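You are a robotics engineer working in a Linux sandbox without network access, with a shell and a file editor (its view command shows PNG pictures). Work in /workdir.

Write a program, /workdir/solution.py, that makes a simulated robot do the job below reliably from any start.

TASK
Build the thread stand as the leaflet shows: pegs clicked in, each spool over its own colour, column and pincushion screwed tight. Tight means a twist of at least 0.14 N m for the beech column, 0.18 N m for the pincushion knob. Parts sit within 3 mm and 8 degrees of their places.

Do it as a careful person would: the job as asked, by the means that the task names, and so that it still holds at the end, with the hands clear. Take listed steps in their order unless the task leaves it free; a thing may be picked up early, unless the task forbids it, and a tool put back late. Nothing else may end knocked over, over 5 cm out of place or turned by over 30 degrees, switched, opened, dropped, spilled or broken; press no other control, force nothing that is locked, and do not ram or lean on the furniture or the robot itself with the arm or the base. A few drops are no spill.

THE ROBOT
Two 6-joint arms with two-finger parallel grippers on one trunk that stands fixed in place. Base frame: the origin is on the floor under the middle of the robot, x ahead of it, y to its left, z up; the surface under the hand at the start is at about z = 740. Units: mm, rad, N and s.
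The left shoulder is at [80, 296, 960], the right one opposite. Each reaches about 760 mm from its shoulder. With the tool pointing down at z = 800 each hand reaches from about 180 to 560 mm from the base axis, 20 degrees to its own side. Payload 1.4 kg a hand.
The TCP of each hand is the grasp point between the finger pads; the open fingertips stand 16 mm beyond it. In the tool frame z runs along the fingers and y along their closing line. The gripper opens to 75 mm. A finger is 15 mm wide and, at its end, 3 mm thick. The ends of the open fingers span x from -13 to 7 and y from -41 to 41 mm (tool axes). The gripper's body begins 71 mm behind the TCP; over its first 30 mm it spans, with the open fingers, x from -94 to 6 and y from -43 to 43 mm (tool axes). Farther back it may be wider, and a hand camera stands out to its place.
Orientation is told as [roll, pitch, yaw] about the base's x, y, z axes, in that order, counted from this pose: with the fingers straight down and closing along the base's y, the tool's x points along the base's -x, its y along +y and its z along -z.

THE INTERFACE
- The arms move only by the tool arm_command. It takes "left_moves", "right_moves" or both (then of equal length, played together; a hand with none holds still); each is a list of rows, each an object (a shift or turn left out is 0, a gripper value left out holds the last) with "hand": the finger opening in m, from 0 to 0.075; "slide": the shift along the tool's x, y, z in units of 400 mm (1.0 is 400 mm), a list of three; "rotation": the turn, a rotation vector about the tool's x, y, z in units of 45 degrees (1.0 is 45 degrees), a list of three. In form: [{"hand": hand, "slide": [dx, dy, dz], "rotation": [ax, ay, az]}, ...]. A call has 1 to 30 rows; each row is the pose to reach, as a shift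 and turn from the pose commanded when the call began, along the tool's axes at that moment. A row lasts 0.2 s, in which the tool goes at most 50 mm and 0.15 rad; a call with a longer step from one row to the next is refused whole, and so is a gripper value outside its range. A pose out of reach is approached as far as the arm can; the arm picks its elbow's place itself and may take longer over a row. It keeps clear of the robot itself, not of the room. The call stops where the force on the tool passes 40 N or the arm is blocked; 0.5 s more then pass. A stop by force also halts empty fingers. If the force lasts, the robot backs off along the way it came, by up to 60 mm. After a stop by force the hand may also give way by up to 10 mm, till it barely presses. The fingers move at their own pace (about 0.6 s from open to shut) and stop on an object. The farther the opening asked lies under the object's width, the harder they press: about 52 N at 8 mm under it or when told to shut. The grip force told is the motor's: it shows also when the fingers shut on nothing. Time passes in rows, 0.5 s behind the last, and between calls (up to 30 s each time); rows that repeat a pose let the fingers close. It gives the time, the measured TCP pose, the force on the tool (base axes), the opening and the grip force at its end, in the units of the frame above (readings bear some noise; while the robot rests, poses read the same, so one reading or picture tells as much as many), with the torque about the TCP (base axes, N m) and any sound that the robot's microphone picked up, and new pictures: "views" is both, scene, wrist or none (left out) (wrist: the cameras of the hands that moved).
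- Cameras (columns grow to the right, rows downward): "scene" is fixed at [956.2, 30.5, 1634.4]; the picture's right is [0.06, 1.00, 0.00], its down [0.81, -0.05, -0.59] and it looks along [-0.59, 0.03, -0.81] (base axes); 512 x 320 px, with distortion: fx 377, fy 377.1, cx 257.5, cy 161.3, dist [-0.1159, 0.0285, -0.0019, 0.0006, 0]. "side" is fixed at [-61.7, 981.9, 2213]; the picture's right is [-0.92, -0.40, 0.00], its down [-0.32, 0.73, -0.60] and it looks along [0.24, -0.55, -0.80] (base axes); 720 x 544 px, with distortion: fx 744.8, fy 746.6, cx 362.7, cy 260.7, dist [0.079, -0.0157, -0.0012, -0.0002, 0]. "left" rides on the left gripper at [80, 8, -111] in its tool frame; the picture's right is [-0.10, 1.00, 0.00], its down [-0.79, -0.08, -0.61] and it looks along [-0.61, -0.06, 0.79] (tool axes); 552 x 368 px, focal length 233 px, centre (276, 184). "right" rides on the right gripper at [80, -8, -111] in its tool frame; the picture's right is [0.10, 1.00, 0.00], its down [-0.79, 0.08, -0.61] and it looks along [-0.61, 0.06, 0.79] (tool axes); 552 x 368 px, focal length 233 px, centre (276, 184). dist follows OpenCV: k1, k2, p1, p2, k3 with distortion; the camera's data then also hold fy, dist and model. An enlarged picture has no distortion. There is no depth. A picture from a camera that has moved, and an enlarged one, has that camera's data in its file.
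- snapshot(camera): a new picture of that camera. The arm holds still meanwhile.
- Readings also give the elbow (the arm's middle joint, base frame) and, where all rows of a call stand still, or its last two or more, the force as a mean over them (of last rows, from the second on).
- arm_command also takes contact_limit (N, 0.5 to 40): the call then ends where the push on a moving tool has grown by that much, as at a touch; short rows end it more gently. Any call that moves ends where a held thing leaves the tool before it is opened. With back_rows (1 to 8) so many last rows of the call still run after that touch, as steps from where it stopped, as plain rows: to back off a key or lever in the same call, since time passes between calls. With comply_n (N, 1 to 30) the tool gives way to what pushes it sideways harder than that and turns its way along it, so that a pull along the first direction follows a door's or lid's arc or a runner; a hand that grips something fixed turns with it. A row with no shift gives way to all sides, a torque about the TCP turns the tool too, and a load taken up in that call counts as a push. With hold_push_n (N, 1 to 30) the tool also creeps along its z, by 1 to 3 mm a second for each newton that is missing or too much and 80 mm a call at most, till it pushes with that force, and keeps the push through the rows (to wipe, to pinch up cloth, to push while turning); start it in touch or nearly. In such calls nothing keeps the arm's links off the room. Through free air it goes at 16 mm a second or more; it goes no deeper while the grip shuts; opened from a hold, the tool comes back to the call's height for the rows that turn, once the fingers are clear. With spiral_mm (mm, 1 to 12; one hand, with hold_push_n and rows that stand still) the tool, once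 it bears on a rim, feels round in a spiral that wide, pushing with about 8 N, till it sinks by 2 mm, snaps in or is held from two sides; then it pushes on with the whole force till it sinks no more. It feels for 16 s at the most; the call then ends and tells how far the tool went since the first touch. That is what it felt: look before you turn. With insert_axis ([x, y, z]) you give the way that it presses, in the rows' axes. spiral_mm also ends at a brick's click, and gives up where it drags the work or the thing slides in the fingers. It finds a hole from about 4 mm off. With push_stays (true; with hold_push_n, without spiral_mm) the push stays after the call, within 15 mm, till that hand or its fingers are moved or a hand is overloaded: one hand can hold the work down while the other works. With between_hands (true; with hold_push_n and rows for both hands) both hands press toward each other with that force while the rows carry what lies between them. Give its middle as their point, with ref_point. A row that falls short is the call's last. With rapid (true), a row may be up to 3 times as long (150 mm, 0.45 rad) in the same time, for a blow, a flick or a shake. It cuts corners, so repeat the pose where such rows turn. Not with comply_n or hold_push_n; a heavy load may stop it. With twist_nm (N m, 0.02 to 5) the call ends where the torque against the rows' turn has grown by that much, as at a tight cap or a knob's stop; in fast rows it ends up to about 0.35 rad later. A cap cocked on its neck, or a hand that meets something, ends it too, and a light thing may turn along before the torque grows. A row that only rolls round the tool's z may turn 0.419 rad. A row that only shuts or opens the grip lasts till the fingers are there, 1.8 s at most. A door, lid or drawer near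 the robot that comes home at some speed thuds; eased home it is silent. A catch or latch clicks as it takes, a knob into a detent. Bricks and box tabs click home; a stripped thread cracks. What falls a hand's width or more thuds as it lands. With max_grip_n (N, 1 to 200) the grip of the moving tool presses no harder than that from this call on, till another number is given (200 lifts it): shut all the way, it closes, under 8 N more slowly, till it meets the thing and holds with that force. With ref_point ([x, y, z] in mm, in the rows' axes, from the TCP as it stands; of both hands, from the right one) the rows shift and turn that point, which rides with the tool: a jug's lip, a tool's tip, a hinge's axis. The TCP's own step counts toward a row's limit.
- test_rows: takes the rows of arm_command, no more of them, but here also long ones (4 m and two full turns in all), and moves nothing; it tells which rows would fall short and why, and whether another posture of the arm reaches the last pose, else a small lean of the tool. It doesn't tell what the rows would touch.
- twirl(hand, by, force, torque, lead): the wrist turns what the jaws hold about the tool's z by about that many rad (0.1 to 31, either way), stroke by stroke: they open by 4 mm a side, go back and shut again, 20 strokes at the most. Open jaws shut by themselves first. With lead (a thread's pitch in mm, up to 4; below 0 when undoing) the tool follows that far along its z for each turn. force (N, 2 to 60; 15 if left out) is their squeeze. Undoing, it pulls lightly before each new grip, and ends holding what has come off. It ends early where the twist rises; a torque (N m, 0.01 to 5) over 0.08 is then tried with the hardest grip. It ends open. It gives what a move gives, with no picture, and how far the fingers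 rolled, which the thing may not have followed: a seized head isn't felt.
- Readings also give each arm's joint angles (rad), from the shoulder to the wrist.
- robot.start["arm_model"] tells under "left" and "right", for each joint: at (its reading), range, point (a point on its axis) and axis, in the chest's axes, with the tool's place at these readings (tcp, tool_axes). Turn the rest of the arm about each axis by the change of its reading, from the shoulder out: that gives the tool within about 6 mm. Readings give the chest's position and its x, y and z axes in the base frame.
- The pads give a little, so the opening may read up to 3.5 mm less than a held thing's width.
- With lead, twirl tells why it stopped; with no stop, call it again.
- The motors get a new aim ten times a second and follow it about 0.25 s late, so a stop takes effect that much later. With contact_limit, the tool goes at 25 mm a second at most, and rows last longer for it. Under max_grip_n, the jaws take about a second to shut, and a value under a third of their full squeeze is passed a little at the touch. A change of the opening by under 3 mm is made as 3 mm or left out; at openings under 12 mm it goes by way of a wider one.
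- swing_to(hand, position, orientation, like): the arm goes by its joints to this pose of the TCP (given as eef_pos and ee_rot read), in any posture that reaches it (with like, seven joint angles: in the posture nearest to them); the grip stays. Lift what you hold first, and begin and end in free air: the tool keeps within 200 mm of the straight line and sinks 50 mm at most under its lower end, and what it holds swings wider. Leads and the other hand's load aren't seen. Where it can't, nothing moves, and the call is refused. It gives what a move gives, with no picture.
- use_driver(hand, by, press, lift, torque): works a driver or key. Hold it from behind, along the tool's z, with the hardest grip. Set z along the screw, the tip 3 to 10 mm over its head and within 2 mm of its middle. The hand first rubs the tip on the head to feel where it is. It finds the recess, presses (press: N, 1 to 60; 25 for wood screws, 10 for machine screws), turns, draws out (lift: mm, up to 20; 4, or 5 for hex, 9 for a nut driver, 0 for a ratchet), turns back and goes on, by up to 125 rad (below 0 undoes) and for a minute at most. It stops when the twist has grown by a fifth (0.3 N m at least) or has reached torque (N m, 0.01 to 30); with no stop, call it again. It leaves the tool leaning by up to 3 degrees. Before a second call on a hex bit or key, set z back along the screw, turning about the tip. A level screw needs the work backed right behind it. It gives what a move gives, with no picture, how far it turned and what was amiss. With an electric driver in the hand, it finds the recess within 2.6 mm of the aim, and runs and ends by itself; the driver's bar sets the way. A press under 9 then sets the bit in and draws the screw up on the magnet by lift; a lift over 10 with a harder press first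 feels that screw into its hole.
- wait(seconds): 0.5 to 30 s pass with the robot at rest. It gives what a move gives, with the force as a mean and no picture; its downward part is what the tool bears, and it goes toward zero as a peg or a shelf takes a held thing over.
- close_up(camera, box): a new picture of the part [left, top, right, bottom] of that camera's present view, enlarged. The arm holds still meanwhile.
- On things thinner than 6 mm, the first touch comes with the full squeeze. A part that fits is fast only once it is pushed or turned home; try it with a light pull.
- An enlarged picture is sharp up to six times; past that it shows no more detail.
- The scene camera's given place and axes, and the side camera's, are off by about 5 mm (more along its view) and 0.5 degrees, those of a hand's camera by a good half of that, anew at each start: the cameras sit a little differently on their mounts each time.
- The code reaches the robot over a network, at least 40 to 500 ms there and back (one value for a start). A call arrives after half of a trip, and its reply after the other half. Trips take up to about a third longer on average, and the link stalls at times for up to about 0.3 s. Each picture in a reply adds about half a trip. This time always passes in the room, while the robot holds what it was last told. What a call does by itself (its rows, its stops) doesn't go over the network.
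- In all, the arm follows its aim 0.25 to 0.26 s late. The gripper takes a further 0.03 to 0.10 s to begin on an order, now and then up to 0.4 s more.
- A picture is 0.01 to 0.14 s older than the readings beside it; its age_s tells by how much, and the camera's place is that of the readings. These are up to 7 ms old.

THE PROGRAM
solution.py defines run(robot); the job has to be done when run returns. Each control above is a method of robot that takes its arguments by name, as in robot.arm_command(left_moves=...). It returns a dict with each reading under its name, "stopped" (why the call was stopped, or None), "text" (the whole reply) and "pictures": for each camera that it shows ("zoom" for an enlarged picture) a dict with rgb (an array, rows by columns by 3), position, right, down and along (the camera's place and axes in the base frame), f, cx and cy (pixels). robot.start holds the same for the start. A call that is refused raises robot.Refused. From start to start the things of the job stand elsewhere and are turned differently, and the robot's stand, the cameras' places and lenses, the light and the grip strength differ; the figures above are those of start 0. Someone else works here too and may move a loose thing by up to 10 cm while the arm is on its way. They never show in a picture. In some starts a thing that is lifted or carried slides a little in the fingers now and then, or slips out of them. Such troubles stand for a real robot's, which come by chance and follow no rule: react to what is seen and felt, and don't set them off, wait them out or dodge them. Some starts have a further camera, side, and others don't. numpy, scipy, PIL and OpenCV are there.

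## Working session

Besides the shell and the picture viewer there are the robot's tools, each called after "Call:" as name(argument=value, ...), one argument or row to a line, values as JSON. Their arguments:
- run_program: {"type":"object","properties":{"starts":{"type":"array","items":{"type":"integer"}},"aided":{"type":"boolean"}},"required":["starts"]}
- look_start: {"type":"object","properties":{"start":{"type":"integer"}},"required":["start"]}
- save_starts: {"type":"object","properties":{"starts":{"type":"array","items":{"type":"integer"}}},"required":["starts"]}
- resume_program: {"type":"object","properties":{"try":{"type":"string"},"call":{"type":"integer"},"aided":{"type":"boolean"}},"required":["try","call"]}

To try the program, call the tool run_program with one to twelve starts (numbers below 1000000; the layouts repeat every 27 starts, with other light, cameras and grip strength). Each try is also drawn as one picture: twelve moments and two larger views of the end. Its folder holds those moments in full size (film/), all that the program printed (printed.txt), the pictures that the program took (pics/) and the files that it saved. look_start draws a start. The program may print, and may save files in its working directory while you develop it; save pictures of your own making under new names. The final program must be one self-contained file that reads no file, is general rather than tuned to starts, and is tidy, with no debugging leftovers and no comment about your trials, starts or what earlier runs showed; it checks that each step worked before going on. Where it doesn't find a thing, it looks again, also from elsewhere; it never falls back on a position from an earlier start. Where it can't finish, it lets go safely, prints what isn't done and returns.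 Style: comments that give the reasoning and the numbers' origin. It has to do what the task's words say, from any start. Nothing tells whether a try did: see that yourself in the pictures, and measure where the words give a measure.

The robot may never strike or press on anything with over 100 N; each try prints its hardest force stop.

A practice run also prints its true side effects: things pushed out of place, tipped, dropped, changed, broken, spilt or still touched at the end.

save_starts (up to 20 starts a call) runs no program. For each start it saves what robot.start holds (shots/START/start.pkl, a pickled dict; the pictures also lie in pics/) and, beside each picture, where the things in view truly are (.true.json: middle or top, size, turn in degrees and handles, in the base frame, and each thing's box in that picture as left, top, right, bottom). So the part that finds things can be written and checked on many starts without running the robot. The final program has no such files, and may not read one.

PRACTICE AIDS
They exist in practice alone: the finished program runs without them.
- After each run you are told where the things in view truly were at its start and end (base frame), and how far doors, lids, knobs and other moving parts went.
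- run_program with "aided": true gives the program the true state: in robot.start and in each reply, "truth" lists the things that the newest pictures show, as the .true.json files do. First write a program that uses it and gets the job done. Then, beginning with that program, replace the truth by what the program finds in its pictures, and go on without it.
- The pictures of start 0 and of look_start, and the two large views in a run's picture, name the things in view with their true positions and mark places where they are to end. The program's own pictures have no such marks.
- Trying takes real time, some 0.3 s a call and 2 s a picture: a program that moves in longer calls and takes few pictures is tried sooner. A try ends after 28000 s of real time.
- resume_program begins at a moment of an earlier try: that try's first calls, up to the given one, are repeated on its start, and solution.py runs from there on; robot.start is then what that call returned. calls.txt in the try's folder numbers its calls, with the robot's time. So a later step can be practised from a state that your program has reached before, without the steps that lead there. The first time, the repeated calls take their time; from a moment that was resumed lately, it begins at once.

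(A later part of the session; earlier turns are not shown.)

```bash
cd /workdir && cat src/p7_plan.py src/p6_find.py
```

```text
# ---------------------------------------------------------------------------------------- choosing grips

YAWS = np.radians(np.arange(0, 360, 10))
LEANS = np.radians(np.arange(-80, 91, 10))
PICK_PLAY, RELEASE_PLAY = 16.0, 10.0      # the fingers open this much wider than the part


class Seat:
    """Where a part is to go: a place on the base, or on the part of another seat."""

    def __init__(self, kind, under, place, colour=None, yaw=0.0):
        self.kind, self.under, self.own, self.colour = kind, under, shift(place) @ about(Z, yaw), colour
        self.part, self.done = None, False       # a part that is on it may still have to be pressed or screwed

    def __str__(self):
        return str(Thing(self.kind, None, self.colour))

    @property
    def host(self):
        return self.under.part if isinstance(self.under, Seat) else self.under

    @property
    def pose(self):
        return self.host.pose @ self.own

    @property
    def skew(self):
        """How far its part is turned from the way it is to stand."""
        return self.kind.least_turn(yaw_of(inv(self.pose) @ self.part.pose))

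    def takes(self, thing):
        return thing.kind is self.kind and thing.colour == self.colour and not thing.mounted


class Hold:
    """A way to hold a thing: with which arm, how the thing then sits in the tool's axes, and at what cost."""

    def __init__(self, cost, thing, arm, lean, grasp):
        self.cost, self.thing, self.arm, self.lean, self.grasp = cost, thing, arm, lean, grasp


def pad(lean):
    """The point of the pads that goes onto a part's axis, set so that a leaning axis stays between them."""
    return np.array([4 * np.sin(lean) - 0.7, 0.0, 11.0])


def grips(kind, lean, yaws=YAWS):
    """The tool's poses round a part, in the part's axes. The fingertips' corners stay above its foot."""
    corners = carry(hand_turn(0.0, lean), grid((FINGER_FRONT[0], FINGER_BACK), [0], FINGER_Z[:1]) - pad(lean))
    return shift(max(kind.hold, 1 - corners[:, 2].min()) * Z) @ hand_turn(yaws, lean) @ shift(-pad(lean))


def flip(kind):
    return shift(kind.shape.top * Z) @ about(X, np.pi)


def lean_cost(lean):
    """A leaning hand needs more room, sees less and aims worse."""
    return (lean / 0.5) ** 2


def slant_cost(tools):
    """Half the cost of each pose's lean, as a part is taken at one pose and left at another."""
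    return lean_cost(np.pi - tilt_of(tools)) / 2


def rate(bench, arm, tools, opening, solids, watch, rise):
    """The cost of working at each of these poses; infinite where the arm can't or the hand doesn't fit.

    Costs of up to about 4 each are laid on little room, on a blocked view of the points to watch, on
    joints near their limits, there or rise mm higher, on coming near the leaflet, and on fingers whose
    sloping side lies low enough to catch a tray's rim.
    """
    cost = np.full(len(tools), np.inf)
    margins = arm.margin(shift(np.outer((0, rise), Z))[:, None] @ tools) + [[0], [0.06]]
    able = margins.min(0) > 0
    if able.any():
        tools, q = tools[able], arm.joints(tools[able])
        room = bench.clearance(tools, hand_points(opening), solids, min(TRAY, watch[:, 2].min()))
        raking = np.maximum(tools[:, 2, 0], 0) * (carry(tools, pad(0)[None])[:, 0, 2] < RIM)
        hidden = np.array([blocked(watch, eye, solids + (0, 0, 2.5, 0, 0)).mean() for eye in (tools @ arm.lens)[:, :3, 3]])
        cost[able] = (np.where(room > 2, 4 * np.maximum(1 - room / 14, 0) ** 2, np.inf) + 4 * hidden
                      + 2 * (np.maximum(1 - margins[:, able] / 0.35, 0) ** 2).sum(0) + 0.1 * q[:, ROLL] ** 2
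                      + bench.overhang(tools) / 30 + 6 * raking)
    return cost


def rate_picks(bench, arm, thing, lean):
    """The grips on a loose thing at one lean, as the tool's poses in the thing's axes, and their costs."""
    kind, own = thing.kind, grips(thing.kind, lean, YAWS if thing.upright else np.r_[YAWS, YAWS + YAWS[1] / 2])
    if kind.reversible and not thing.upright:
        own = np.concatenate([own, flip(kind) @ own])
    tools, rims = thing.pose @ own, carry(thing.pose, kind.shape.rims())
    cost = rate(bench, arm, tools, kind.width + PICK_PLAY, bench.solids(thing), rims[::4], kind.reach) + slant_cost(tools)
    able = np.isfinite(cost)
    if able.any():
        # The hand has to keep off the rest of the part. A fingertip may just touch the ground beside it.
        points = hand_points(kind.width + 8)
        sunk = np.maximum(rims[:, 2].min() - 1 - carry(tools[able], points)[..., 2].min(1), 0)
        cost[able] += np.where((gap(carry(own[able], points), kind.shape.solids) > 1.5) & (sunk < 2), 2 * sunk, np.inf)
    for closing in thing.failed:
        likeness = tools[:, :3, 1] @ closing
        cost += 4 * likeness ** 8 + 2 * likeness ** 9
    return own, cost


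def rate_places(bench, arm, kind, grasp, pose):
    """The tool's poses that set a part, held as grasp says, on a seat at this pose, and their costs."""
    tools = pose @ about(Z, YAWS) @ inv(grasp)
    watch = carry(pose, np.c_[circle(kind.shape.radius + 3, 8), np.full(8, kind.lead + 1)])
    cost = rate(bench, arm, shift(kind.drop * Z) @ tools, kind.width + RELEASE_PLAY, bench.solids(arm.held), watch, kind.lead + 15)
    return tools, cost + slant_cost(tools) + 2 * abs(kind.least_turn(YAWS))


def rate_rests(bench, arm, part, grasp, place, lying):
    """The tool's poses that stand or lay a part on a place, and their costs.

    To stand, it may be let go tilted by up to 0.77 of its tipping angle; it then drops onto its foot by
    itself. It lies best with its foot away from the shoulder, as a hand that leans outward can then take it.
    """
    kind, tools = part.kind, hand_turn(*grid(YAWS, LEANS).T)
    poses = tools @ grasp
    middles, lowest = poses[:, :3, 3] + kind.shape.top / 2 * poses[:, :3, 2], carry(poses, kind.shape.rims())[..., 2].min(1)
    tools = shift(place + Z - np.c_[middles[:, :2], lowest]) @ tools
    outward = (place - arm.mount[:3, 3]) * (1, 1, 0)
    cosines = poses[:, :3, 2] @ (-outward / norm(outward) if lying else Z)
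    errors = np.arccos(np.clip(abs(cosines) if kind.reversible else cosines, -1, 1))
    able = abs(poses[:, 2, 2]) < 0.2 if lying else errors < 0.77 * np.arctan(2 * kind.shape.solids[0, 2] / kind.shape.top)
    cost = np.full(len(tools), np.inf)
    if able.any():
        cost[able] = rate(bench, arm, tools[able], kind.width + RELEASE_PLAY, bench.solids(part), place[None] + 5 * Z, 30)
    return tools, cost + slant_cost(tools) + 4 * errors


def holds(bench, things):
    """All ways to hold one of these things, the cheapest first."""
    found = [Hold(0.0, thing, thing.host, None, thing.own) for thing in things if thing.host]
    for thing in () if found else things:
        for arm in bench.free_arms:
            for lean in LEANS:
                own, cost = rate_picks(bench, arm, thing, lean)
                if np.isfinite(cost.min()):
                    cost += 0.3 * (arm is not bench.working)
                    found.append(Hold(cost.min(), thing, arm, lean, upended(thing.kind, inv(own[cost.argmin()]))))
    return sorted(found, key=lambda hold: hold.cost)


def upended(kind, grasp):
    """A part that is alike at both ends has its foot at the end that points away from the hand."""
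    return grasp @ flip(kind) if kind.reversible and grasp[2, 2] > 0 else grasp


def cheapest(options, rating):
    """The least sum of a hold's cost and of the costs that rating gives for it, and that hold."""
    best = (np.inf, None)
    for hold in options:
        if hold.cost < best[0]:
            best = min(best, (hold.cost + rating(hold)[1].min(), hold), key=lambda one: one[0])
    return best


def transfers(bench, seats, options):
    """For each seat that can be filled: the least cost, the hold for it and the seat; the cheapest first."""
    found = [(*cheapest([hold for hold in options if seat.takes(hold.thing)],
                        lambda hold: rate_places(bench, hold.arm, seat.kind, hold.grasp, seat.pose)), seat)
             for seat in seats]
    return sorted((one for one in found if one[1]), key=lambda one: one[0])


def rate_grips(bench, arm, part, lean):
    """The tool's poses round a mounted part at one lean, and their costs."""
    tools, kind = shift(part.place) @ grips(part.kind, lean), part.kind
    return tools, rate(bench, arm, tools, kind.width + RELEASE_PLAY, bench.solids(part), part.place[None] + 200 * Z, kind.reach)


def best_grip(bench, part, angle=0.0):
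    """How to grip a mounted part so that it can be turned by an angle: the arm, the lean and the hand's yaw."""
    ways = []
    for arm in bench.free_arms:
        for lean in LEANS:
            tools, cost = rate_grips(bench, arm, part, lean)
            turned = shift(part.place) @ grips(part.kind, lean, YAWS + angle)
            cost[(arm.margin(turned) < 0) | (abs(arm.joints(turned) - arm.joints(tools))[:, ROLL] > 2)] = np.inf
            ways.append((cost.min() + lean_cost(lean) + 0.3 * (arm is not bench.working), arm, lean, YAWS[cost.argmin()]))
    cost, *way = min(ways, key=lambda way: way[0])
    if np.isinf(cost):
        raise Setback(f"no hand can grip the {part}")
    return way


def best_stroke(bench, part):
    """How to turn a mounted part clockwise: the arm, the lean, and the hand's first and last yaw."""
    best = (np.inf, None)
    for arm in bench.free_arms:
        for lean in sorted(LEANS, key=abs):
            if lean_cost(lean) > best[0]:
                break
            tools, costs = rate_grips(bench, arm, part, lean)
            able = costs < 5
            # A step from one yaw to the next is no step if the roll joint would have to go right round.
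            roll = arm.joints(tools)[:, ROLL]
            steps = able & np.roll(able, 1) & (abs(roll - np.roll(roll, 1)) < 1)
            runs = [np.cumprod(np.roll(steps, -first - 1)[::-1]).sum() for first in range(len(YAWS))]
            first, angle = YAWS[np.argmax(runs)], min(max(runs) * YAWS[1], 3.0)
            spare = (max(runs) * YAWS[1] - angle) / 2
            if angle:
                cost = 4 / angle + lean_cost(lean) + 0.3 * (arm is not bench.working)
                best = min(best, (cost, (arm, lean, first - spare, first - spare - angle)), key=lambda one: one[0])
    if best[1] is None:
        raise Setback(f"no hand can turn the {part}")
    return best[1]


# ---------------------------------------------------------------------------------------- finding things

def disc_hues(bench, view):
    """The colours round the five sockets of the base; None where one is hidden."""
    pose, stand = bench.base.pose, bench.stand
    eye, solids = carry(inv(pose), view.eye[None])[0], Shape.of(stand, pose).solids
    rings = np.c_[circle(18.5, 24), np.zeros(24)] + SOCKETS[:, None]
    return [view.hue(carry(pose, ring[~blocked(ring, eye, solids)]), bench.solids(*stand)) for ring in rings]


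def orient(bench, view, sighting):
    """The base looks alike from five sides, but for its colours: turns a sighting to match them, if they show."""
    bench.base.pose = sighting.pose
    hues = disc_hues(bench, view)
    if bench.discs is None:
        if any(hue is None for hue in hues):
            return False
        distances = norm(np.array(hues)[:, None] - np.array(list(HUES.values())), axis=2)
        bench.discs = [list(HUES)[index] for index in linear_sum_assignment(distances ** 2)[1]]
    poses, mismatches = sighting.pose @ about(Z, np.arange(5) * 2 * np.pi / 5), []
    for bench.base.pose in poses:
        errors = [norm(hue - HUES[name]) for hue, name in zip(disc_hues(bench, view), bench.discs) if hue is not None]
        mismatches.append(np.mean(errors) if len(errors) > 1 else np.inf)
    note("   orient", np.round(100 * np.array(mismatches)))  #dev
    bench.base.pose = sighting.pose = poses[np.argmin(mismatches)]
    return np.isfinite(min(mismatches))


def find_base(bench, arm):
    """Searches the base round where it was."""
    base, last, floor = bench.base, bench.base.pose, bench.floor
    bench.floor = max(floor, bench.top + 15)                  # the stand may be anywhere
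    try:
        for aside, yaw in ((0, 0), (0, 0.8), (200, 0), (-200, 0), (0, -0.8)):
            base.pose = shift(aside * Y) @ last
            bench.face(arm, base.place, 400, yaw, 0.3)
            view = bench.look(arm, base, 150)
            sighting = bench.sight_base(view, 150)
            seen(view, "find", base, sighting)  #dev
            if bench.credible(view, BASE, sighting) and orient(bench, view, sighting) and bench.learn(view, base, sighting):
                last = base.pose
                return
        raise Missing("the base can't be found")
    finally:
        base.pose, bench.floor = last, floor


def calibrate(bench, arm):
    """Shows an arm's camera the base from five very different postures, which brings out the arm's errors."""
    find_base(bench, arm)
    if np.isinf(bench.leaflet):
        bench.leaflet = bench.base.place[0] + 190          # it stands a hand's width or more behind the base
    for distance, yaw, lean in ((290, -1.1, 0), (290, 1.1, 0), (280, 0, -0.5), (300, 0, 0.55)):
        bench.face(arm, bench.base.place, distance, yaw, lean)
        bench.sight_fingers(arm)
        if not bench.spot_base(arm, 40):
            find_base(bench, arm)
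    hues = disc_hues(bench, bench.look(arm, bench.base, 0))
    # Yellow is left out: how much blue it shows depends on the exposure.
    casts = [hue - HUES[name] for hue, name in zip(hues, bench.discs) if hue is not None and name != "yellow"]
    arm.cast = arm.cast + np.median(casts or [(0, 0)], axis=0)


def overview(bench, arm, x, y, yaw=0.0):
    """A picture of the table 150 mm round a place."""
    target = np.array([x, y, TRAY])
    bench.face(arm, target, 360, yaw, 0.25)
    view = View.take(arm, np.c_[circle(150, 8), np.zeros(8)] + target)
    seen(view, "survey")  #dev
    return view


def overviews(bench, arm, yaw=0.0):
    """Overlapping pictures of all that an arm can reach on its half of the table."""
    for x, y in ((430, 90), (590, 90), (590, 290), (590, 490), (430, 490), (430, 290), (280, 90), (280, 290), (280, 490)):
        try:
            if x < bench.leaflet + 50:
                yield overview(bench, arm, x, y * arm.sign, yaw)
        except Setback as setback:
            print(setback)


def candidates(bench, views, kinds, tilt, least):
    """What may be loose parts of these kinds in the views, the likeliest first."""
    found, solids = [], bench.solids()
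    for view in views:
        view.refresh()
        for kind in kinds:
            for sighting in sweep(view, kind, kind.attitudes([tilt]), solids, kind.count + 2):
                hue = view.band_hue(kind, sighting.pose, solids)
                # The leaflet's pictures look like parts, too.
                if sighting.quality > least and (kind is SPOOL or reddish(hue)) and sighting.pose[0, 3] < bench.leaflet + 80:
                    found.append((sighting.quality, Thing(kind, sighting.pose, colour_of(kind, hue))))
    return [thing for _, thing in sorted(found, key=lambda one: -one[0])]


def colour_of(kind, hue):
    return min(HUES, key=lambda name: norm(hue - HUES[name])) if kind is SPOOL and hue is not None else None


def welcome(bench, thing):
    """Whether a part that has been sighted is one of those still missing, in a place that is free."""
    alike = [other for other in bench.things if other.kind is thing.kind and other.colour == thing.colour]
    missing = len(alike) < (bool(thing.colour) if thing.kind is SPOOL else thing.kind.count)
    axis = carry(thing.pose, np.outer((0.2, 0.5, 0.8), thing.kind.shape.top * Z))
    return missing and gap(axis, bench.solids()) > min(0.7 * thing.kind.shape.radius, 0.4 * thing.kind.width)


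def survey(bench):
    """Calibrates both arms and notes all parts that stand upright. Each is looked at closely before it is taken."""
    views = []
    for arm in bench.arms[::-1]:
        calibrate(bench, arm)
        views.extend(overviews(bench, arm))
    for thing in candidates(bench, views, PARTS, 0.0, bench.CREDIBLE + 0.06):
        thing.pose = shift(thing.place) @ about(Z, yaw_of(thing.pose))
        if welcome(bench, thing):
            bench.things.append(thing)
            note("found", thing, thing.place, truth_of(bench, thing))  #dev
    for kind in PARTS:
        while sum(thing.kind is kind for thing in bench.things) < kind.count and gather(bench, views, kind, None):
            pass
    bench.floor = TRAY + 30                                # above the trays' rims and whatever else may lie about
    bench.surveyed = True


def confirm(bench, thing):
    """Takes close looks at a likely part, in whatever way it may stand, lean or lie. Two of them have to agree."""
    kind, arm, sighted = thing.kind, bench.nearest_arm(thing.place), False
    for yaw, lean in ((0.0, 0.15), (0.9, 0.4), (-0.9, 0.3)):
        middle = thing.middle
        try:
            bench.face(arm, middle, 220 + kind.shape.top / 2, yaw, lean)
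        except Setback:
            continue
        if sighted and bench.spot(arm, thing, 8):
            return True
        view = View.take(arm, middle + (max(kind.shape.radius, kind.shape.top / 2) + 16) * grid(*[(-1, 1)] * 3))
        view, shape = view.suited(kind, thing.pose)
        starts = shift([*middle[:2], TRAY - 1]) @ kind.attitudes([0.0, 0.4, 0.8, np.pi / 2])
        sighting = search(view, shape, [thing.pose, *starts], grid(span(12, 1.5), span(12, 1.5), [0]),
                          spread((10, 10, 6), 0.2), bench.solids(), tries=8)
        seen(view, "confirm", thing, sighting)  #dev
        if sighting.support > bench.CREDIBLE + 0.05 and bench.credible(view, kind, sighting):
            thing.colour = colour_of(kind, view.band_hue(kind, sighting.pose, bench.solids()))
            sighted = bench.learn(view, thing, sighting)
        elif yaw and not sighted:
            break
    return False


def gather(bench, views, kind, colour):
    """Takes a close look at what may be a missing part in the views. Tells whether one that is wanted is found."""
    for tilt in [0.0, np.pi / 2] + [0.55] * (kind is BOBBIN):        # a bobbin may lean on a tray's rim
        tried = []
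        for thing in candidates(bench, views, [kind], tilt, bench.CREDIBLE - 0.1):
            if len(tried) < 3 and welcome(bench, thing) and all(norm(thing.middle - place) > 15 for place in tried):
                tried.append(thing.middle)
                if confirm(bench, thing) and welcome(bench, thing):
                    bench.things.append(thing)
                    note("hunted", thing, thing.place, np.degrees(tilt_of(thing.pose)), truth_of(bench, thing))  #dev
                    if colour in (None, thing.colour):
                        return True
    return False


def hunt(bench, kind, colour, near=None):
    """Searches for a missing part: round a place if one is given, then everywhere, then from other sides."""
    def rounds():
        if near is not None:
            for yaw in (0.0, 1.0):
                yield [overview(bench, bench.nearest_arm(near), *near[:2], yaw)]
        for yaw in (0.0, 0.9):
            for arm in sorted(bench.arms, key=lambda arm: arm is not bench.working):
                yield list(overviews(bench, arm, yaw))

    if not any(gather(bench, views, kind, colour) for views in rounds()):
        raise Missing(f"no {Thing(kind, None, colour)} can be found")
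```

```bash
cd /workdir && cat src/p5_bench.py; cat src/dev.py; ls runs | tail -15
```

```text
# ---------------------------------------------------------------------------------------- the work place

class Bench:
    """The two arms and what is known to stand before them."""

    CHEST, LEDGE = 130.0, (165.0, 875.0)     # how far ahead the robot's own front reaches; and its ledge, and how high
    SIGHT = np.array([-np.sin(0.3), 0, np.cos(0.3)])   # the middle of the camera's sector that the fingers leave free
    # The share of a model's edges that a picture has to bear out. Things that are there reach 0.45 to 0.8.
    CREDIBLE = 0.4

    def __init__(self, robot):
        self.Refused = robot.Refused
        self.surveyed = self.clear = False
        self.calibration = Calibration()
        self.arms = [Arm(robot, side, self.calibration) for side in ("left", "right")]
        self.base = Thing(BASE, shift([430, 0, BASE.foot]))      # until it is found: in the middle of the arms' reach
        self.things = [self.base]
        self.discs = None                                        # the colours under the sockets
        self.working = None                                      # the arm that has the space
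        self.vacant = []                                         # flat places that parts have been taken from
        self.leaflet = np.inf                                    # how far ahead the leaflet may begin
        # The hands travel above this: at first above the tallest part, the column.
        self.floor = TRAY + COLUMN.shape.top

    def solids(self, *without):
        return np.vstack([np.zeros((0, 5))] + [thing.solids() for thing in self.things if thing not in without])

    @property
    def stand(self):
        """The base and all that has been mounted on it."""
        return [thing for thing in self.things if thing.mounted or thing is self.base]

    @property
    def top(self):
        """How high the stand reaches as it now is."""
        return max(thing.solids()[:, 4].max() for thing in self.stand)

    @property
    def free_arms(self):
        return [arm for arm in self.arms if not arm.held]

    # ---- moving about

    def clearance(self, tools, points, solids, floor=TRAY):
        """How near points that ride with the tool come to anything, for each of the tool's poses."""
        cloud = carry(tools, points)
        # The fingertips have to go down to the table; the rest stays above the trays' rims.
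        floor = floor + np.interp(points[:, 2], (-10, 10), (8, -15))
        room = np.min([cloud[..., 2] - floor, cloud[..., 0] - self.CHEST, (cloud[..., ::2] - self.LEDGE).max(-1)], (0, -1))
        low, high = cloud.reshape(-1, 3).min(0) - 30, cloud.reshape(-1, 3).max(0) + 30
        near = ((solids[:, :2] + solids[:, 2:3] > low[:2]) & (solids[:, :2] - solids[:, 2:3] < high[:2])).all(1)
        near &= (solids[:, 4] > low[2]) & (solids[:, 4] > solids[:, 3])
        return np.minimum(room, gap(cloud, solids[near]))

    def overhang(self, tools):
        """How far the hand reaches into the leaflet's space at each pose. The leaflet leans back by 30 degrees."""
        corners = carry(tools, np.vstack([grid(*limits) for limits in BOXES] + [pad(0)]))
        return np.maximum(corners[..., 0] - 0.5 * (corners[..., 2] - TABLE) - self.leaflet, 0).max(-1)

    @staticmethod
    def bulk(arm, opening):
        """Points all over a hand and what it holds, in the tool's axes."""
        points = hand_points(opening)
        return np.vstack([points, carry(arm.held.own, arm.held.kind.shape.rims())]) if arm.held else points

    def park(self, arm):
        self.travel(arm, shift([270, 470 * arm.sign, 980]) @ hand_turn(0.7 * arm.sign, 0))

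    def use(self, arm):
        """Gives the space to this arm: the other one goes out to its own side."""
        if self.working is not arm:
            self.park(self.arms[arm is self.arms[0]])
            self.working = arm

    def travel(self, arm, pose, opening=None):
        """Takes the tool up, across and down to a pose, high enough to pass everything by 25 mm."""
        points, solids = self.bulk(arm, max(arm.opening, opening or 0)), self.solids(arm.held)
        ends = np.array([arm.q, arm.joints(pose)])
        # On the way the elbow stays well bent, or else no straighter than at the nearer end.
        bends = np.interp(range(40), (7, 12, 27, 32), np.insert(np.clip(ends[:, ELBOW] - STRAIGHT, 0.18, 0.5), 1, (0.5, 0.5)))
        ends = unfold(ends)
        heights = np.array([arm.tool()[2, 3], pose[2, 3]])
        ways = []
        for rise in (0, 15, 30, 50, 75, 100, 135, 170):
            tops = ends + np.outer(heights.max() + rise - heights, np.eye(6)[2])
            way = np.vstack([np.linspace(ends[0], tops[0], 8), np.linspace(*tops, 24), np.linspace(tops[1], ends[1], 8)])
            way = np.clip(fold(way, least_bend=bends), LOWEST + 0.05, HIGHEST - 0.05)
            ways.append((self.clearance(arm.tool(way[8:-8]), points, solids, self.floor).min(), way))
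            if ways[-1][0] >= 25:
                break
        way = max(ways, key=lambda one: one[0])[1]
        steps = difference(chain(way[1:]), chain(way[:-1]))
        length = np.r_[0, np.cumsum(np.maximum(norm(steps[:, :3], axis=1), 320 * norm(steps[:, 3:], axis=1)) + 1e-6)]
        marks = length[-1] * ease(int(length[-1] / 26) + 4)
        arm.glide(np.array([np.interp(marks, length, angles) for angles in way.T]).T, opening)

    def viewpoint(self, arm, target, distance, yaw=0.0, lean=0.2):
        """The pose nearest to the wished one from which the hand camera has the target in free sight.

        yaw counts from the line between the arm's shoulder and the target.
        """
        options = grid(span(2.1, 0.15), np.arange(-0.5, 0.75, 0.1), distance * np.array([0.85, 1, 1.2, 1.45]))
        outward = target - arm.mount[:3, 3]
        turns = hand_turn(np.arctan2(outward[1], outward[0]) + options[:, 0], options[:, 1])
        tools = shift(target) @ turns @ shift(-np.outer(options[:, 2], self.SIGHT) - arm.lens[:3, 3])
        cost = abs(options[:, 0] - yaw) + 2 * abs(options[:, 1] - lean) + 3 * abs(np.log(options[:, 2] / distance))
        cost[(arm.margin(tools) < 0.05) | (self.overhang(tools) > 0)] = np.inf
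        points, solids = self.bulk(arm, arm.WIDEST), self.solids(arm.held)
        for index in np.argsort(cost)[:np.isfinite(cost).sum()]:
            if self.clearance(tools[index], points, solids, self.floor) > 25:
                return tools[index]
        raise Setback(f"the {arm.side} hand can't get a view of {np.round(target)}")

    def face(self, arm, target, distance, yaw=0.0, lean=0.2):
        """Takes a hand's camera to where it sees a target."""
        self.use(arm)
        self.travel(arm, self.viewpoint(arm, target, distance, yaw, lean), None if arm.held else arm.WIDEST)

    def nearest_arm(self, place):
        return min(self.arms, key=lambda arm: norm(place - arm.mount[:3, 3]) - 60 * (arm is self.working))

    # ---- looking at a thing

    def look(self, arm, thing, around):
        """A picture that holds a thing and so many millimetres round it."""
        shape = thing.kind.shape
        ring = circle(shape.radius + around, 8)
        ends = (shape.solids[:, 3].min() - (0 if thing.upright else around), shape.top + (0 if thing.upright else around))
        return View.take(arm, carry(thing.pose, np.vstack([np.c_[ring, np.full(8, z)] for z in ends])))

    def credible(self, view, kind, sighting):
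        """Whether a sighting is good enough to act on. Bobbins and pincushion also have to be pink or red."""
        if kind is BASE:
            # Each part on it adds its own play, so right and wrong fits alike score less as the stand grows.
            return sighting.support > max(0.46 - 0.014 * len(self.stand), 0.25) and sighting.coverage > 0.08
        if sighting.support < self.CREDIBLE or sighting.coverage < 0.25:
            return False
        return kind not in (BOBBIN, CUSHION) or reddish(view.band_hue(kind, sighting.pose, None))

    def sight_fingers(self, arm):
        """Ties the camera to the open fingertips; its place on the hand is given only to about 3 mm."""
        view = View.take(arm, carry(arm.pose, grid([0], (-55, 55), (25, -15))))
        view.faces = []
        offsets = grid(span(7, 1.25), span(7, 1.25), span(12, 3)) @ view.camera[:3, :3].T
        sighting = search(view, Fingertips(arm.opening), [view.tool], offsets, spread(5, 0.005), None)
        shown = carry(inv(view.camera) @ sighting.pose, pad(0)[None])
        note("   fingers", arm.side, "%.2f" % sighting.support, carry(inv(view.tool) @ sighting.pose, pad(0)[None]) - pad(0))  #dev
        if sighting.support > 0.6:
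            self.calibration.update(arm.slots, lambda errors: (carry(arm.true_lens(errors), shown) - pad(0))[:, 0],
                                    0.4 ** 2 * np.eye(3))

    def sight_base(self, view, radius):
        """Looks for the base, with all that has been mounted on it, within a radius of where it was.

        A narrow search leaves it turned as it was: often little more than its round rim is in the picture.
        """
        shape, pose = Shape.of(self.stand, self.base.pose), self.base.pose
        step, tilt = 2.5 / sharpness(shape), min(radius / 1000, 0.06)
        return search(view, shape, pose @ about(Z, span(min(radius / 250, np.pi / 5), 0.16)),
                      grid(span(radius, step), span(radius, step), span(radius / 10, 4 * step)),
                      spread((radius / 2, radius / 2, radius / 4), (tilt, tilt, radius / 400)), self.solids(*self.stand), pose)

    def spot_base(self, arm, radius):
        """Measures the base from where the hand is. Returns False if it isn't where it was."""
        view = self.look(arm, self.base, radius)
        sighting = self.sight_base(view, radius)
        seen(view, "base", self.base, sighting)  #dev
        return self.credible(view, BASE, sighting) and self.learn(view, self.base, sighting)

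    def spot(self, arm, thing, radius):
        """Measures a loose part from where the hand is. Returns False if it isn't where it was."""
        view, shape = self.look(arm, thing, radius + 4).suited(thing.kind, thing.pose)
        step = 2.5 / sharpness(shape)
        spreads = spread((20, 20, 5), (0.03, 0.03, 0.2) if thing.upright else 0.15)
        starts = thing.pose @ about(Z, span(0.3, 0.15) if thing.kind.sides else np.zeros(1))
        sighting = search(view, shape, starts, grid(span(radius, step), span(radius, step), [0]), spreads, self.solids(thing))
        seen(view, "spot", thing, sighting)  #dev
        return self.credible(view, thing.kind, sighting) and self.learn(view, thing, sighting)

    def inspect(self, arm, part, high=0.0):
        """Measures a mounted part. It has a millimetre of play on its pin, and may stand up to high mm too high.

        Returns how far it stands above its seat, or None if it doesn't show there.
        """
        view, kind = self.look(arm, part, 6 + high / 2), part.kind
        group = [thing for thing in self.things if part in (thing, thing.host)]     # the shelf goes with its bobbins
        home = part.host.pose @ shift(part.home[:3, 3]) @ about(Z, yaw_of(part.own))
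        starts = home @ about(Z, span(np.pi / kind.sides, 0.1) if kind.sides else np.zeros(1))
        ray = (part.middle - view.eye) / norm(part.middle - view.eye)
        sighting = search(view, Shape.of(group, part.pose), starts, grid(span(3, 1), span(3, 1), np.arange(0, high + 1, 1.5)),
                          spread((1, 1, 0.7 + high), (0.02, 0.02, 1)) + np.pad(np.outer(5 * ray, 5 * ray), (0, 3)),
                          self.solids(*group), home)
        seen(view, "inspect", part, sighting)  #dev
        # The picture leaves the distance in doubt by about 1.5 mm. That the part is on its pin, within
        # 0.6 mm as a rule, narrows this down; and if it is home, its seat's height settles it.
        offset = (sighting.pose - home)[:3, 3]
        likely = offset - ray * (offset[:2] @ ray[:2]) / (ray[:2] @ ray[:2] + (0.6 / 1.5) ** 2)
        if sighting.support < self.CREDIBLE - 0.05 or sighting.coverage < 0.15 or norm(likely[:2]) > 4:
            return None
        if not kind.twist:
            part.pose = shift(-ray * offset[2] / ray[2] if likely[2] < HOME else likely - offset) @ sighting.pose
        return likely[2]

    def gauge(self, arm):
        """Measures how the part sits in the fingers.

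        It can slide along its axis and swing about the closing line. A shift across the pads would look
        much like both together, so that is allowed only where nothing else fits. For the same reason
        a new pose has to fit clearly better than the old one.
        """
        part, shape = arm.held, arm.held.kind.shape
        view = self.look(arm, part, 12)
        pose, pivot = part.pose, carry(view.tool, pad(0)[None])[0]
        along, closing = pose[:3, 2], view.tool[:3, 1]
        across, lever = np.cross(closing, along), pose[:3, 3] - pivot
        old = best = view.reduced(pivot, 4.5).fit(shape, pose, spread(0.01, 0.0001), None, (3,))
        for slides, swings, aside, gain in ((span(3, 1), span(0.05, 0.0125), 0.3, 0.04),
                                            (span(18, 1.5), span(0.6, 0.05), 3.0, 0.18)):
            if best.support + gain < 0.7:
                modes = np.array([np.r_[aside * across, 0, 0, 0], np.r_[0.3 * closing, 0, 0, 0], np.r_[2 * along, 0, 0, 0],
                                  np.r_[0, 0, 0, 0.1 * along], 0.02 * np.r_[np.cross(closing, lever), closing],
                                  0.002 * np.r_[np.cross(across, lever), across]])
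                starts = shift(pivot) @ about(closing, swings)[:, None] @ shift(np.outer(slides, along) - pivot) @ pose
                sighting = search(view, shape, starts.reshape(-1, 4, 4), np.zeros((1, 3)), modes.T @ modes, None)
                if sighting.support > best.support + gain and sighting.coverage > 0.7 * old.coverage:
                    best = sighting
        seen(view, "held", part, best)  #dev
        if best.support < 0.25:
            raise Setback(f"the {part} doesn't show in the fingers")
        part.pose = best.pose

    def learn(self, view, thing, sighting):
        """Takes a thing's pose from a sighting; one that stands upright also corrects the calibration."""
        if tilt_of(sighting.pose) > 0.1 and thing is not self.base:
            thing.pose, thing.slots = sighting.pose if thing.kind.sides else unspun(sighting.pose), None
            return True
        arm, calibration = view.arm, self.calibration
        relative = inv(view.camera) @ sighting.pose
        # The distance comes from the size in the picture, and the models' radii are good to about 0.1 mm.
        ray = sighting.pose[:3, 3] - view.eye
        noise = 4 * sighting.covariance + spread(0.0, 0.3 / thing.kind.shape.radius)
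        noise[:3, :3] += np.outer(ray, ray) * (0.12 / thing.kind.shape.radius + 0.001) ** 2

        def misfit(unknowns):
            errors, place = unknowns[:, :-4], unknowns[:, -4:]
            pose = arm.true_tool(errors, view.q) @ arm.true_lens(errors) @ relative
            return difference(pose, shift(place[:, :3]) @ about(Z, place[:, 3]))

        def update():
            return calibration.update(np.r_[arm.slots, thing.slots], misfit, noise + calibration.UNEXPLAINED)

        if thing.slots is None or not update():
            note("      new slots", thing, thing.slots is None)  #dev
            # A new thing, or one that has been moved: only its height is known. Loose parts stand on
            # the table or a tray, 4 mm apart.
            thing.slots = calibration.enrol([*sighting.pose[:2, 3], thing.kind.foot, yaw_of(sighting.pose)],
                                            [100, 100, 0.3 if thing.kind in (BASE, PEG) else 4, 1])
            if not update():
                note("      REJECTED", thing)  #dev
                thing.slots = None
                if thing is self.base:
                    return False
        for other in self.things:
            if other.slots is not None:
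                other.pose = shift(calibration.state[other.slots[:3]]) @ about(Z, calibration.state[other.slots[3]])
        # The next move starts from this very posture, so this sighting counts for more than the filter's
        # mean. The filter only lends it the height and the knowledge that the thing stands level.
        view.refresh()
        pose = view.camera @ relative
        if thing.slots is not None:
            level = shift([*pose[:2, 3], thing.place[2]]) @ about(Z, yaw_of(pose))
            doubt = np.diag([1.0 + calibration.covariance[thing.slots[2], thing.slots[2]], 0.003 ** 2, 0.003 ** 2])
            pose = displaced(pose, noise[:, 2:5] @ np.linalg.solve(noise[2:5, 2:5] + doubt, difference(level, pose)[2:5]))
        thing.pose = shift(pose[:3, 3]) @ about(Z, yaw_of(pose))
        return True
# ---- dev hooks
import pickle, time
np.set_printoptions(linewidth=200, suppress=True, precision=1)
DEV = {}
class Spy:
    """logs every call's text (without the readings) to texts.txt"""
    def __init__(s, robot):
        s.r = robot; s.start = robot.start; s.Refused = robot.Refused; s.n = 0; s.t0 = time.time(); s.f = open('texts.txt', 'w'); s.truth = robot.start.get('truth') or []; s.last = robot.start
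    def __getattr__(s, name):
        def call(**kw):
            s.n += 1
            if s.last['clock'] > CAP or time.time() - s.t0 > 3 * CAP: raise Cap()
            r = getattr(s.r, name)(**kw)
            if r.get('truth'): s.truth = r['truth']
            if 'clock' in r: s.last = r
            keep = [l for l in r['text'].split('\n') if not l.startswith(('left_', 'right_', 'chest', 'clock')) and 'allow a turn' not in l and 'of its own' not in l]
            rows = [len(v) for k, v in kw.items() if k.endswith('moves')]
            s.f.write(f"{s.n} {time.time()-s.t0:.1f} {name} {rows} t={r.get('clock')} {r.get('stopped')} | {' | '.join(keep)}\n"); s.f.flush()
            for l in keep:
                if 'heard' in l or 'stopped' in l: note('      !!', s.n, l[:200])
            return r
        return call
_note = open('notes.txt', 'w')
def note(*a): print(*a, file=_note, flush=True)
def spy(robot):
    DEV['robot'] = Spy(robot); DEV['log'] = open('views.pkl', 'wb'); DEV['n'] = 0
    pickle.dump(dict(robot.start), DEV['log'])
    return DEV['robot']
import sys
_plays = open('plays.txt', 'w')
def played(arm, before, batch):
    f = lambda v: ' '.join('%.1f' % x for x in v)
    print(DEV['robot'].n, arm.side[0], sys._getframe(2).f_code.co_name, sys._getframe(3).f_code.co_name, len(batch), f(1e3 * before), '|', f(1e3 * (batch[-1] - before)), '|', f(1e3 * (arm.q - before)), '|', f(arm.force), file=_plays, flush=True)
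_said = []
def print(*a, _print=print, **k):
    if not k:
        note('PRINT', *a)
        if a in _said or str(a[0]).endswith('is on.'): return
        _said.append(a)
    _print(*a, **k)
def watch(bench): DEV['bench'] = bench
def now(): return 'call %d t=%.0f real %.0f' % (DEV['robot'].n, DEV['robot'].last['clock'], time.time() - DEV['robot'].t0)
STOP_AFTER = None
def enough(bench, seats): return STOP_AFTER is not None and sum(s.done for s in seats) >= STOP_AFTER
NAMES = dict(base='base', column='column', peg='peg', spool='cotton', shelf='shelf', bobbin='pink', pincushion='cushion')
def truth_of(bench, thing):
    T = [t for t in DEV['robot'].truth if NAMES[thing.kind.name] in t['name']]
    if not T: return ''
    t = min(T, key=lambda t: norm(np.array(t['centre']) - thing.middle - DEV.get('frame', 0)))
    if thing.kind is BASE: DEV['frame'] = np.array(t['centre']) - thing.place * (1, 1, 0) - 760 * Z
    return 'T(%d %d %d y%d t%d)' % (*t['centre'], t['yaw'], t['tilt'])
def seen(view, tag, thing=None, sighting=None):
    b = DEV['bench']; DEV['n'] += 1
    pickle.dump(dict(n=DEV['n'], call=DEV['robot'].n, tag=tag, side=view.arm.side, jpg=cv2.imencode('.jpg', np.ascontiguousarray(view.rgb), [1, 96])[1], focal=view.focal, centre=view.centre, q=view.q, opening=view.arm.opening,
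                     errors=view.arm.errors.copy(), cast=view.arm.cast, kind=thing and thing.kind.name, before=thing and thing.pose, pose=sighting and sighting.pose, support=sighting and sighting.support,
                     things=[(t.kind.name, t.colour, t.pose, t.mounted, t is thing) for t in b.things], truth=DEV['robot'].truth), DEV['log']); DEV['log'].flush()
    if thing:
        d = difference(sighting.pose, thing.pose); R = view.tool[:3, :3] if tag == 'held' else np.eye(3)
        note('     #%d' % DEV['n'], tag, thing, 'sup %.2f cov %.2f' % (sighting.support, sighting.coverage), d[:3] @ R, np.degrees(d[3:] @ R), truth_of(b, thing))
def err(arm, pose):
    e = difference(arm.tool(), pose); return f'{e[:3]} {np.degrees(e[3:])}'
def state(arm): return f'z {arm.tool()[2,3]:.1f} F {arm.force} Mz {arm.moment[2]:.2f} w {arm.opening} lag {((arm.command-arm.q)*1e3).round().astype(int) if arm.command is not None else None}'

CAP = 3000
class Cap(BaseException): pass
_run = run
def run(robot):
    try: _run(robot)
    except Cap: note('CAP', now()); print('CAP')
027_start3
028_start10
028_start17
029_start10
029_start15
029_start17
029_start18
029_start2
029_start21
029_start25
029_start3
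029_start4
029_start5
029_start8
029_start9
```

```bash
cd /workdir && for s in 2 15; do echo "=== $s"; grep -n "turn base\|SETBACK\|PLAN\|PRINT\|strokes" runs/029_start$s/notes.txt | head -70; done; for s in 3 4 5 8 9 10 17 18 21 25; do echo "== $s"; grep -n "turn base" runs/029_start$s/notes.txt; done
```

```text
=== 2
38:PLAN column call 71 t=142 real 466 [(np.float64(1.1), 'left', 30)]
57:   strokes left [ 30.  20. -80.]
136:PRINT The column is on.
137:PLAN peg call 223 t=512 real 1081 [(np.float64(0.2), 'left', 10), (np.float64(0.5), 'left', 20), (np.float64(0.7), 'left', 20), (np.float64(1.3), 'left', 30), (np.float64(2.3), 'right', 40)]
166:PRINT The peg is on.
167:PLAN peg call 267 t=593 real 1202 [(np.float64(0.5), 'left', 10), (np.float64(0.8), 'left', 20), (np.float64(1.1), 'left', 20), (np.float64(1.6), 'left', 30)]
192:PRINT The peg is on.
193:PLAN peg call 301 t=659 real 1306 [(np.float64(0.2), 'left', 10), (np.float64(0.5), 'left', 20), (np.float64(0.7), 'left', 20)]
226:PRINT The peg is on.
227:PLAN peg call 345 t=727 real 1439 [(np.float64(0.2), 'left', 10), (np.float64(0.5), 'left', 20)]
254:PRINT The peg is on.
255:PLAN peg call 376 t=780 real 1531 [(np.float64(0.2), 'left', 10)]
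290:PRINT The peg is on.
291:PLAN spool call 425 t=861 real 1685 [(np.float64(0.8), 'right', 20), (np.float64(0.8), 'right', 20), (np.float64(1.4), 'right', 30), (np.float64(2.3), 'right', 40), (np.float64(6.3), 'right', 40)]
314:PRINT The white spool is on.
315:PLAN spool call 455 t=917 real 1772 [(np.float64(0.5), 'right', 20), (np.float64(0.5), 'right', 20), (np.float64(1.1), 'right', 30), (np.float64(6.0), 'right', 40)]
344:PRINT The green spool is on.
345:PLAN spool call 489 t=970 real 1856 [(np.float64(0.5), 'right', 20), (np.float64(0.5), 'right', 20), (np.float64(6.0), 'right', 40)]
369:PRINT The red spool is on.
370:PLAN spool call 515 t=1013 real 1938 [(np.float64(0.5), 'right', 20), (np.float64(6.0), 'right', 40)]
399:PRINT The yellow spool is on.
400:PLAN spool call 544 t=1054 real 2011 [(np.float64(6.0), 'right', 40)]
401:turn base 0.6
402:   strokes right [ 30.  80. -10.]
409:PRINT The base isn't where it was expected; looking for it.
413:PRINT Setback: the base has been found again.
414:SETBACK the base has been found again call 561 t=1091 real 2065
415:PLAN spool call 562 t=1094 real 2068 [(np.float64(6.0), 'right', 40)]
416:turn base 0.6
417:   strokes right [ 30.  80. -10.]
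422:PRINT The base isn't where it was expected; looking for it.
426:PRINT Setback: the base has been found again.
427:SETBACK the base has been found again call 569 t=1111 real 2087
428:PLAN spool call 570 t=1114 real 2090 [(np.float64(6.0), 'right', 40)]
429:turn base 0.6
430:   strokes right [ 30.  80. -10.]
436:PRINT The base isn't where it was expected; looking for it.
440:PRINT Setback: the base has been found again.
441:SETBACK the base has been found again call 583 t=1144 real 2143
442:PLAN spool call 584 t=1148 real 2146 [(np.float64(6.0), 'right', 40)]
443:turn base 0.6
444:   strokes right [ 30.  80. -10.]
451:PRINT The base isn't where it was expected; looking for it.
455:PRINT Setback: the base has been found again.
456:SETBACK the base has been found again call 599 t=1181 real 2202
457:PLAN spool call 600 t=1184 real 2206 [(np.float64(6.0), 'right', 40)]
458:turn base 0.6
459:   strokes right [ 30.  80. -10.]
465:PRINT The base isn't where it was expected; looking for it.
469:PRINT Setback: the base has been found again.
470:SETBACK the base has been found again call 614 t=1215 real 2267
471:PLAN spool call 615 t=1219 real 2270 [(np.float64(6.0), 'right', 40)]
472:turn base 0.6
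473:   strokes right [ 30.  80. -10.]
479:PRINT The base isn't where it was expected; looking for it.
483:PRINT Setback: the base has been found again.
484:SETBACK the base has been found again call 629 t=1250 real 2318
485:PLAN spool call 629 t=1250 real 2318 [(np.float64(6.0), 'right', 40)]
486:turn base 0.6
487:   strokes right [ 30.  80. -10.]
493:PRINT The base isn't where it was expected; looking for it.
497:PRINT Setback: the base has been found again.
498:SETBACK the base has been found again call 642 t=1282 real 2366
499:PLAN spool call 642 t=1282 real 2366 [(np.float64(6.0), 'right', 40)]
500:turn base 0.6
501:   strokes right [ 30.  80. -10.]
507:PRINT The base isn't where it was expected; looking for it.
511:PRINT Setback: the base has been found again.
512:SETBACK the base has been found again call 655 t=1314 real 2415
513:PLAN spool call 655 t=1314 real 2415 [(np.float64(6.0), 'right', 40)]
=== 15
38:PLAN column call 73 t=171 real 482 [(np.float64(1.2), 'left', 30)]
57:   strokes left [  10.    60.9 -110.9]
131:PRINT The column is on.
132:PLAN peg call 209 t=547 real 1084 [(np.float64(0.0), 'left', np.float64(0.0)), (np.float64(0.1), 'left', np.float64(0.0)), (np.float64(0.1), 'left', 10), (np.float64(0.1), 'left', 10), (np.float64(0.5), 'left', 20)]
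158:PRINT The peg is on.
159:PLAN peg call 240 t=610 real 1181 [(np.float64(0.0), 'left', np.float64(0.0)), (np.float64(0.1), 'left', np.float64(0.0)), (np.float64(0.1), 'left', 10), (np.float64(0.1), 'left', 10)]
184:PRINT The peg is on.
185:PLAN peg call 270 t=674 real 1275 [(np.float64(0.0), 'left', np.float64(0.0)), (np.float64(0.1), 'left', np.float64(0.0)), (np.float64(0.1), 'left', 10)]
215:PRINT The peg is on.
216:PLAN peg call 303 t=739 real 1380 [(np.float64(0.0), 'left', np.float64(0.0)), (np.float64(0.1), 'left', np.float64(0.0))]
241:PRINT The peg is on.
242:PLAN peg call 329 t=794 real 1470 [(np.float64(0.1), 'left', 10)]
268:PRINT The peg is on.
269:PLAN spool call 363 t=861 real 1581 [(np.float64(0.8), 'right', 20), (np.float64(1.1), 'right', 20), (np.float64(2.3), 'right', 40)]
292:PRINT The white spool is on.
293:PLAN spool call 391 t=919 real 1667 [(np.float64(0.5), 'right', 20), (np.float64(0.9), 'right', 20)]
317:PRINT The green spool is on.
318:PLAN spool call 419 t=975 real 1768 [(np.float64(0.5), 'right', 20)]
342:PRINT The blue spool is on.
343:PLAN spool call 445 t=1028 real 1860 []
344:turn base 0.8999999999999999
345:   strokes left [  10.    60.9 -110.9]
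352:PRINT The base isn't where it was expected; looking for it.
356:PRINT Setback: the base has been found again.
357:SETBACK the base has been found again call 461 t=1076 real 1928
358:PLAN spool call 461 t=1076 real 1928 []
359:turn base 0.8999999999999999
360:   strokes left [  10.    60.9 -110.9]
367:PRINT The base isn't where it was expected; looking for it.
371:PRINT Setback: the base has been found again.
372:SETBACK the base has been found again call 476 t=1117 real 1991
373:PLAN spool call 476 t=1117 real 1991 []
374:turn base 0.8999999999999999
375:   strokes left [  10.    60.9 -110.9]
382:PRINT The base isn't where it was expected; looking for it.
386:PRINT Setback: the base has been found again.
387:SETBACK the base has been found again call 491 t=1157 real 2050
388:PLAN spool call 491 t=1157 real 2050 []
389:turn base 0.8999999999999999
390:   strokes left [  10.    60.9 -110.9]
397:PRINT The base isn't where it was expected; looking for it.
401:PRINT Setback: the base has been found again.
402:SETBACK the base has been found again call 506 t=1198 real 2118
403:PLAN spool call 507 t=1202 real 2123 []
404:turn base 0.8999999999999999
405:   strokes left [  10.    60.9 -110.9]
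412:PRINT The base isn't where it was expected; looking for it.
416:PRINT Setback: the base has been found again.
417:SETBACK the base has been found again call 522 t=1240 real 2183
418:PLAN spool call 522 t=1240 real 2183 []
419:turn base 0.8999999999999999
420:   strokes left [  10.    60.9 -110.9]
427:PRINT The base isn't where it was expected; looking for it.
431:PRINT Setback: the base has been found again.
432:SETBACK the base has been found again call 537 t=1282 real 2251
433:PLAN spool call 538 t=1286 real 2255 []
434:turn base 0.8999999999999999
435:   strokes left [  10.    65.9 -105.9]
442:PRINT The base isn't where it was expected; looking for it.
446:PRINT Setback: the base has been found again.
447:SETBACK the base has been found again call 553 t=1326 real 2317
448:PLAN spool call 553 t=1326 real 2317 []
449:turn base 0.8999999999999999
450:   strokes left [  10.    60.9 -110.9]
457:PRINT The base isn't where it was expected; looking for it.
461:PRINT Setback: the base has been found again.
462:SETBACK the base has been found again call 568 t=1367 real 2376
463:PLAN spool call 568 t=1367 real 2376 []
464:turn base 0.8999999999999999
465:   strokes left [  10.    60.9 -110.9]
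== 3
317:turn base 0.3
== 4
== 5
== 8
== 9
== 10
== 17
== 18
== 21
327:turn base 0.6
342:turn base 0.3
== 25
403:turn base 1.2
419:turn base 0.6
426:turn base 0.6
433:turn base 0.6
```

```bash
cd /workdir && n=$(grep -n "turn base" runs/029_start25/notes.txt | tail -3 | head -1 | cut -d: -f1); sed -n "$((n-3)),$((n+50))p" runs/029_start25/notes.txt
```

```text
PRINT Setback: the base has been found again.
SETBACK the base has been found again call 533 t=1187 real 2174
PLAN spool call 533 t=1187 real 2174 [(np.float64(6.8), 'right', 40)]
turn base 0.6
   strokes left [  20.   50. -110.]
     #172 base base sup 0.55 cov 0.79 [ 1.6 -0.6 -0. ] [ 0.1 -0.1  0. ] T(504 58 760 y-108 t0)
   shut column 4.5
PRINT Setback: the fingers didn't get the column.
SETBACK the fingers didn't get the column call 538 t=1206 real 2199
PLAN spool call 541 t=1212 real 2211 [(np.float64(6.9), 'right', 40)]
turn base 0.6
   strokes left [  20.   50. -100.]
     #173 base base sup 0.56 cov 0.79 [-0.3  0.2 -0.1] [ 0.2 -0.  -0. ] T(504 58 760 y-108 t0)
   shut column 4.5
PRINT Setback: the fingers didn't get the column.
SETBACK the fingers didn't get the column call 546 t=1224 real 2231
PLAN spool call 549 t=1230 real 2243 [(np.float64(6.9), 'right', 40)]
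turn base 0.6
   strokes left [  20.   50. -100.]
     #174 base base sup 0.54 cov 0.79 [ 0.4  0.3 -0.3] [0.  0.  0.2] T(504 58 760 y-108 t0)
   shut column 25.6
   piece 0 [-1.5 -0.6 -0.1] [-0.5 -0.   4.6] z 818.2 F [11.9 -8.8 -0.4] Mz 0.95 w 25.8 lag [   1  -41   27  -48  -24 -103]
   piece 1 [-1.   1.6 -0. ] [-0.6  0.4  5. ] z 818.3 F [13.2 -9.9  0.4] Mz 0.94 w 25.8 lag [   7  -41   29  -50  -26 -103]
     #175 base base sup 0.57 cov 0.77 [-1.   1.4  0.1] [ 0.2 -0.   7.8] T(504 59 760 y-133 t0)
      new slots base True
PLAN spool call 559 t=1253 real 2290 [(np.float64(3.0), 'right', 40)]
     #176 spot blue spool sup 0.75 cov 1.00 [-10.6   5.3   1.1] [ 0.1 -0.2  0. ] T(440 -258 764 y70 t0)
      new slots blue spool True
     #177 spot blue spool sup 0.73 cov 1.00 [-0.3  1.1  0.1] [-0.1 -0.2 -0.3] T(440 -258 764 y70 t0)
   down [ 0.2 -2.1 -0.1] [-0.2  0.4 -0.4]
     #178 spot blue spool sup 0.74 cov 1.00 [-0.4 -0.5 -0.3] [-0.1 -0.1  5. ] T(440 -258 764 y70 t0)
   aimed [ 0.7 -0.2  0.4] [ 0.2  0.3 -5. ]
   shut spool 28.5
     #179 held blue spool sup 0.68 cov 0.85 [-0.4  0.1 -0.1] [ 1.4 -0.1  1.7] T(442 -258 797 y70 t0)
     #180 held blue spool sup 0.69 cov 0.86 [-0. -0. -0.] [ 0.  0. -0.] T(569 54 878 y123 t2)
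     #181 base base sup 0.61 cov 0.46 [-0.1 -0.6  0.6] [ 0.1 -0.1  0.4] T(504 59 760 y-133 t0)
     #182 inspect peg sup 0.68 cov 0.88 [ 0.2  0.4 -0.2] [ 0.2 -0.1 -5.9] T(565 52 798 y176 t0)
   line_up aside 0.7 tilt 0.2 height 26.9
     #183 held blue spool sup 0.69 cov 0.86 [-0. -0. -0.] [ 0.  0. -0.] T(564 51 861 y123 t0)
     #184 base base sup 0.57 cov 0.59 [-1.7 -2.2 -2.5] [-0.1  0.3 -0.1] T(504 59 760 y-133 t0)
     #185 inspect peg sup 0.78 cov 0.79 [-0.1  0.2 -0.3] [0.  0.2 0.1] T(565 52 798 y176 t0)
   line_up aside 3.2 tilt 0.4 height 9.2
   aimed [ 0.5 -0.1]
     #186 held blue spool sup 0.67 cov 0.86 [-0. -0. -0.] [ 0.  0. -0.] T(564 51 855 y123 t0)
     #187 base base sup 0.54 cov 0.61 [2.2 1.5 2.3] [ 0.  -0.2 -0.2] T(504 59 760 y-133 t0)
     #188 inspect peg sup 0.75 cov 0.82 [ 0.4  0.5 -0. ] [-0.2 -0.  -1.3] T(565 52 798 y176 t0)
   line_up aside 2.8 tilt 0.5 height 4.5
   aimed [0.  2.1]
     #189 held blue spool sup 0.68 cov 0.86 [-0. -0. -0.] [ 0.  0. -0.] T(568 51 858 y123 t2)
     #190 base base sup 0.56 cov 0.59 [-0.3  0.3 -0. ] [ 0.1 -0.1  0.2] T(504 59 760 y-133 t0)
     #191 inspect peg sup 0.74 cov 0.76 [ 0.3  0.5 -0.6] [ 0.1 -0.1  3.1] T(565 52 798 y176 t0)
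   line_up aside 2.6 tilt 1.0 height 7.3
   aimed [0.4 0.6]
     #192 held blue spool sup 0.67 cov 0.86 [-0.  0. -0.] [ 0.  0. -0.] T(566 54 858 y124 t2)
```

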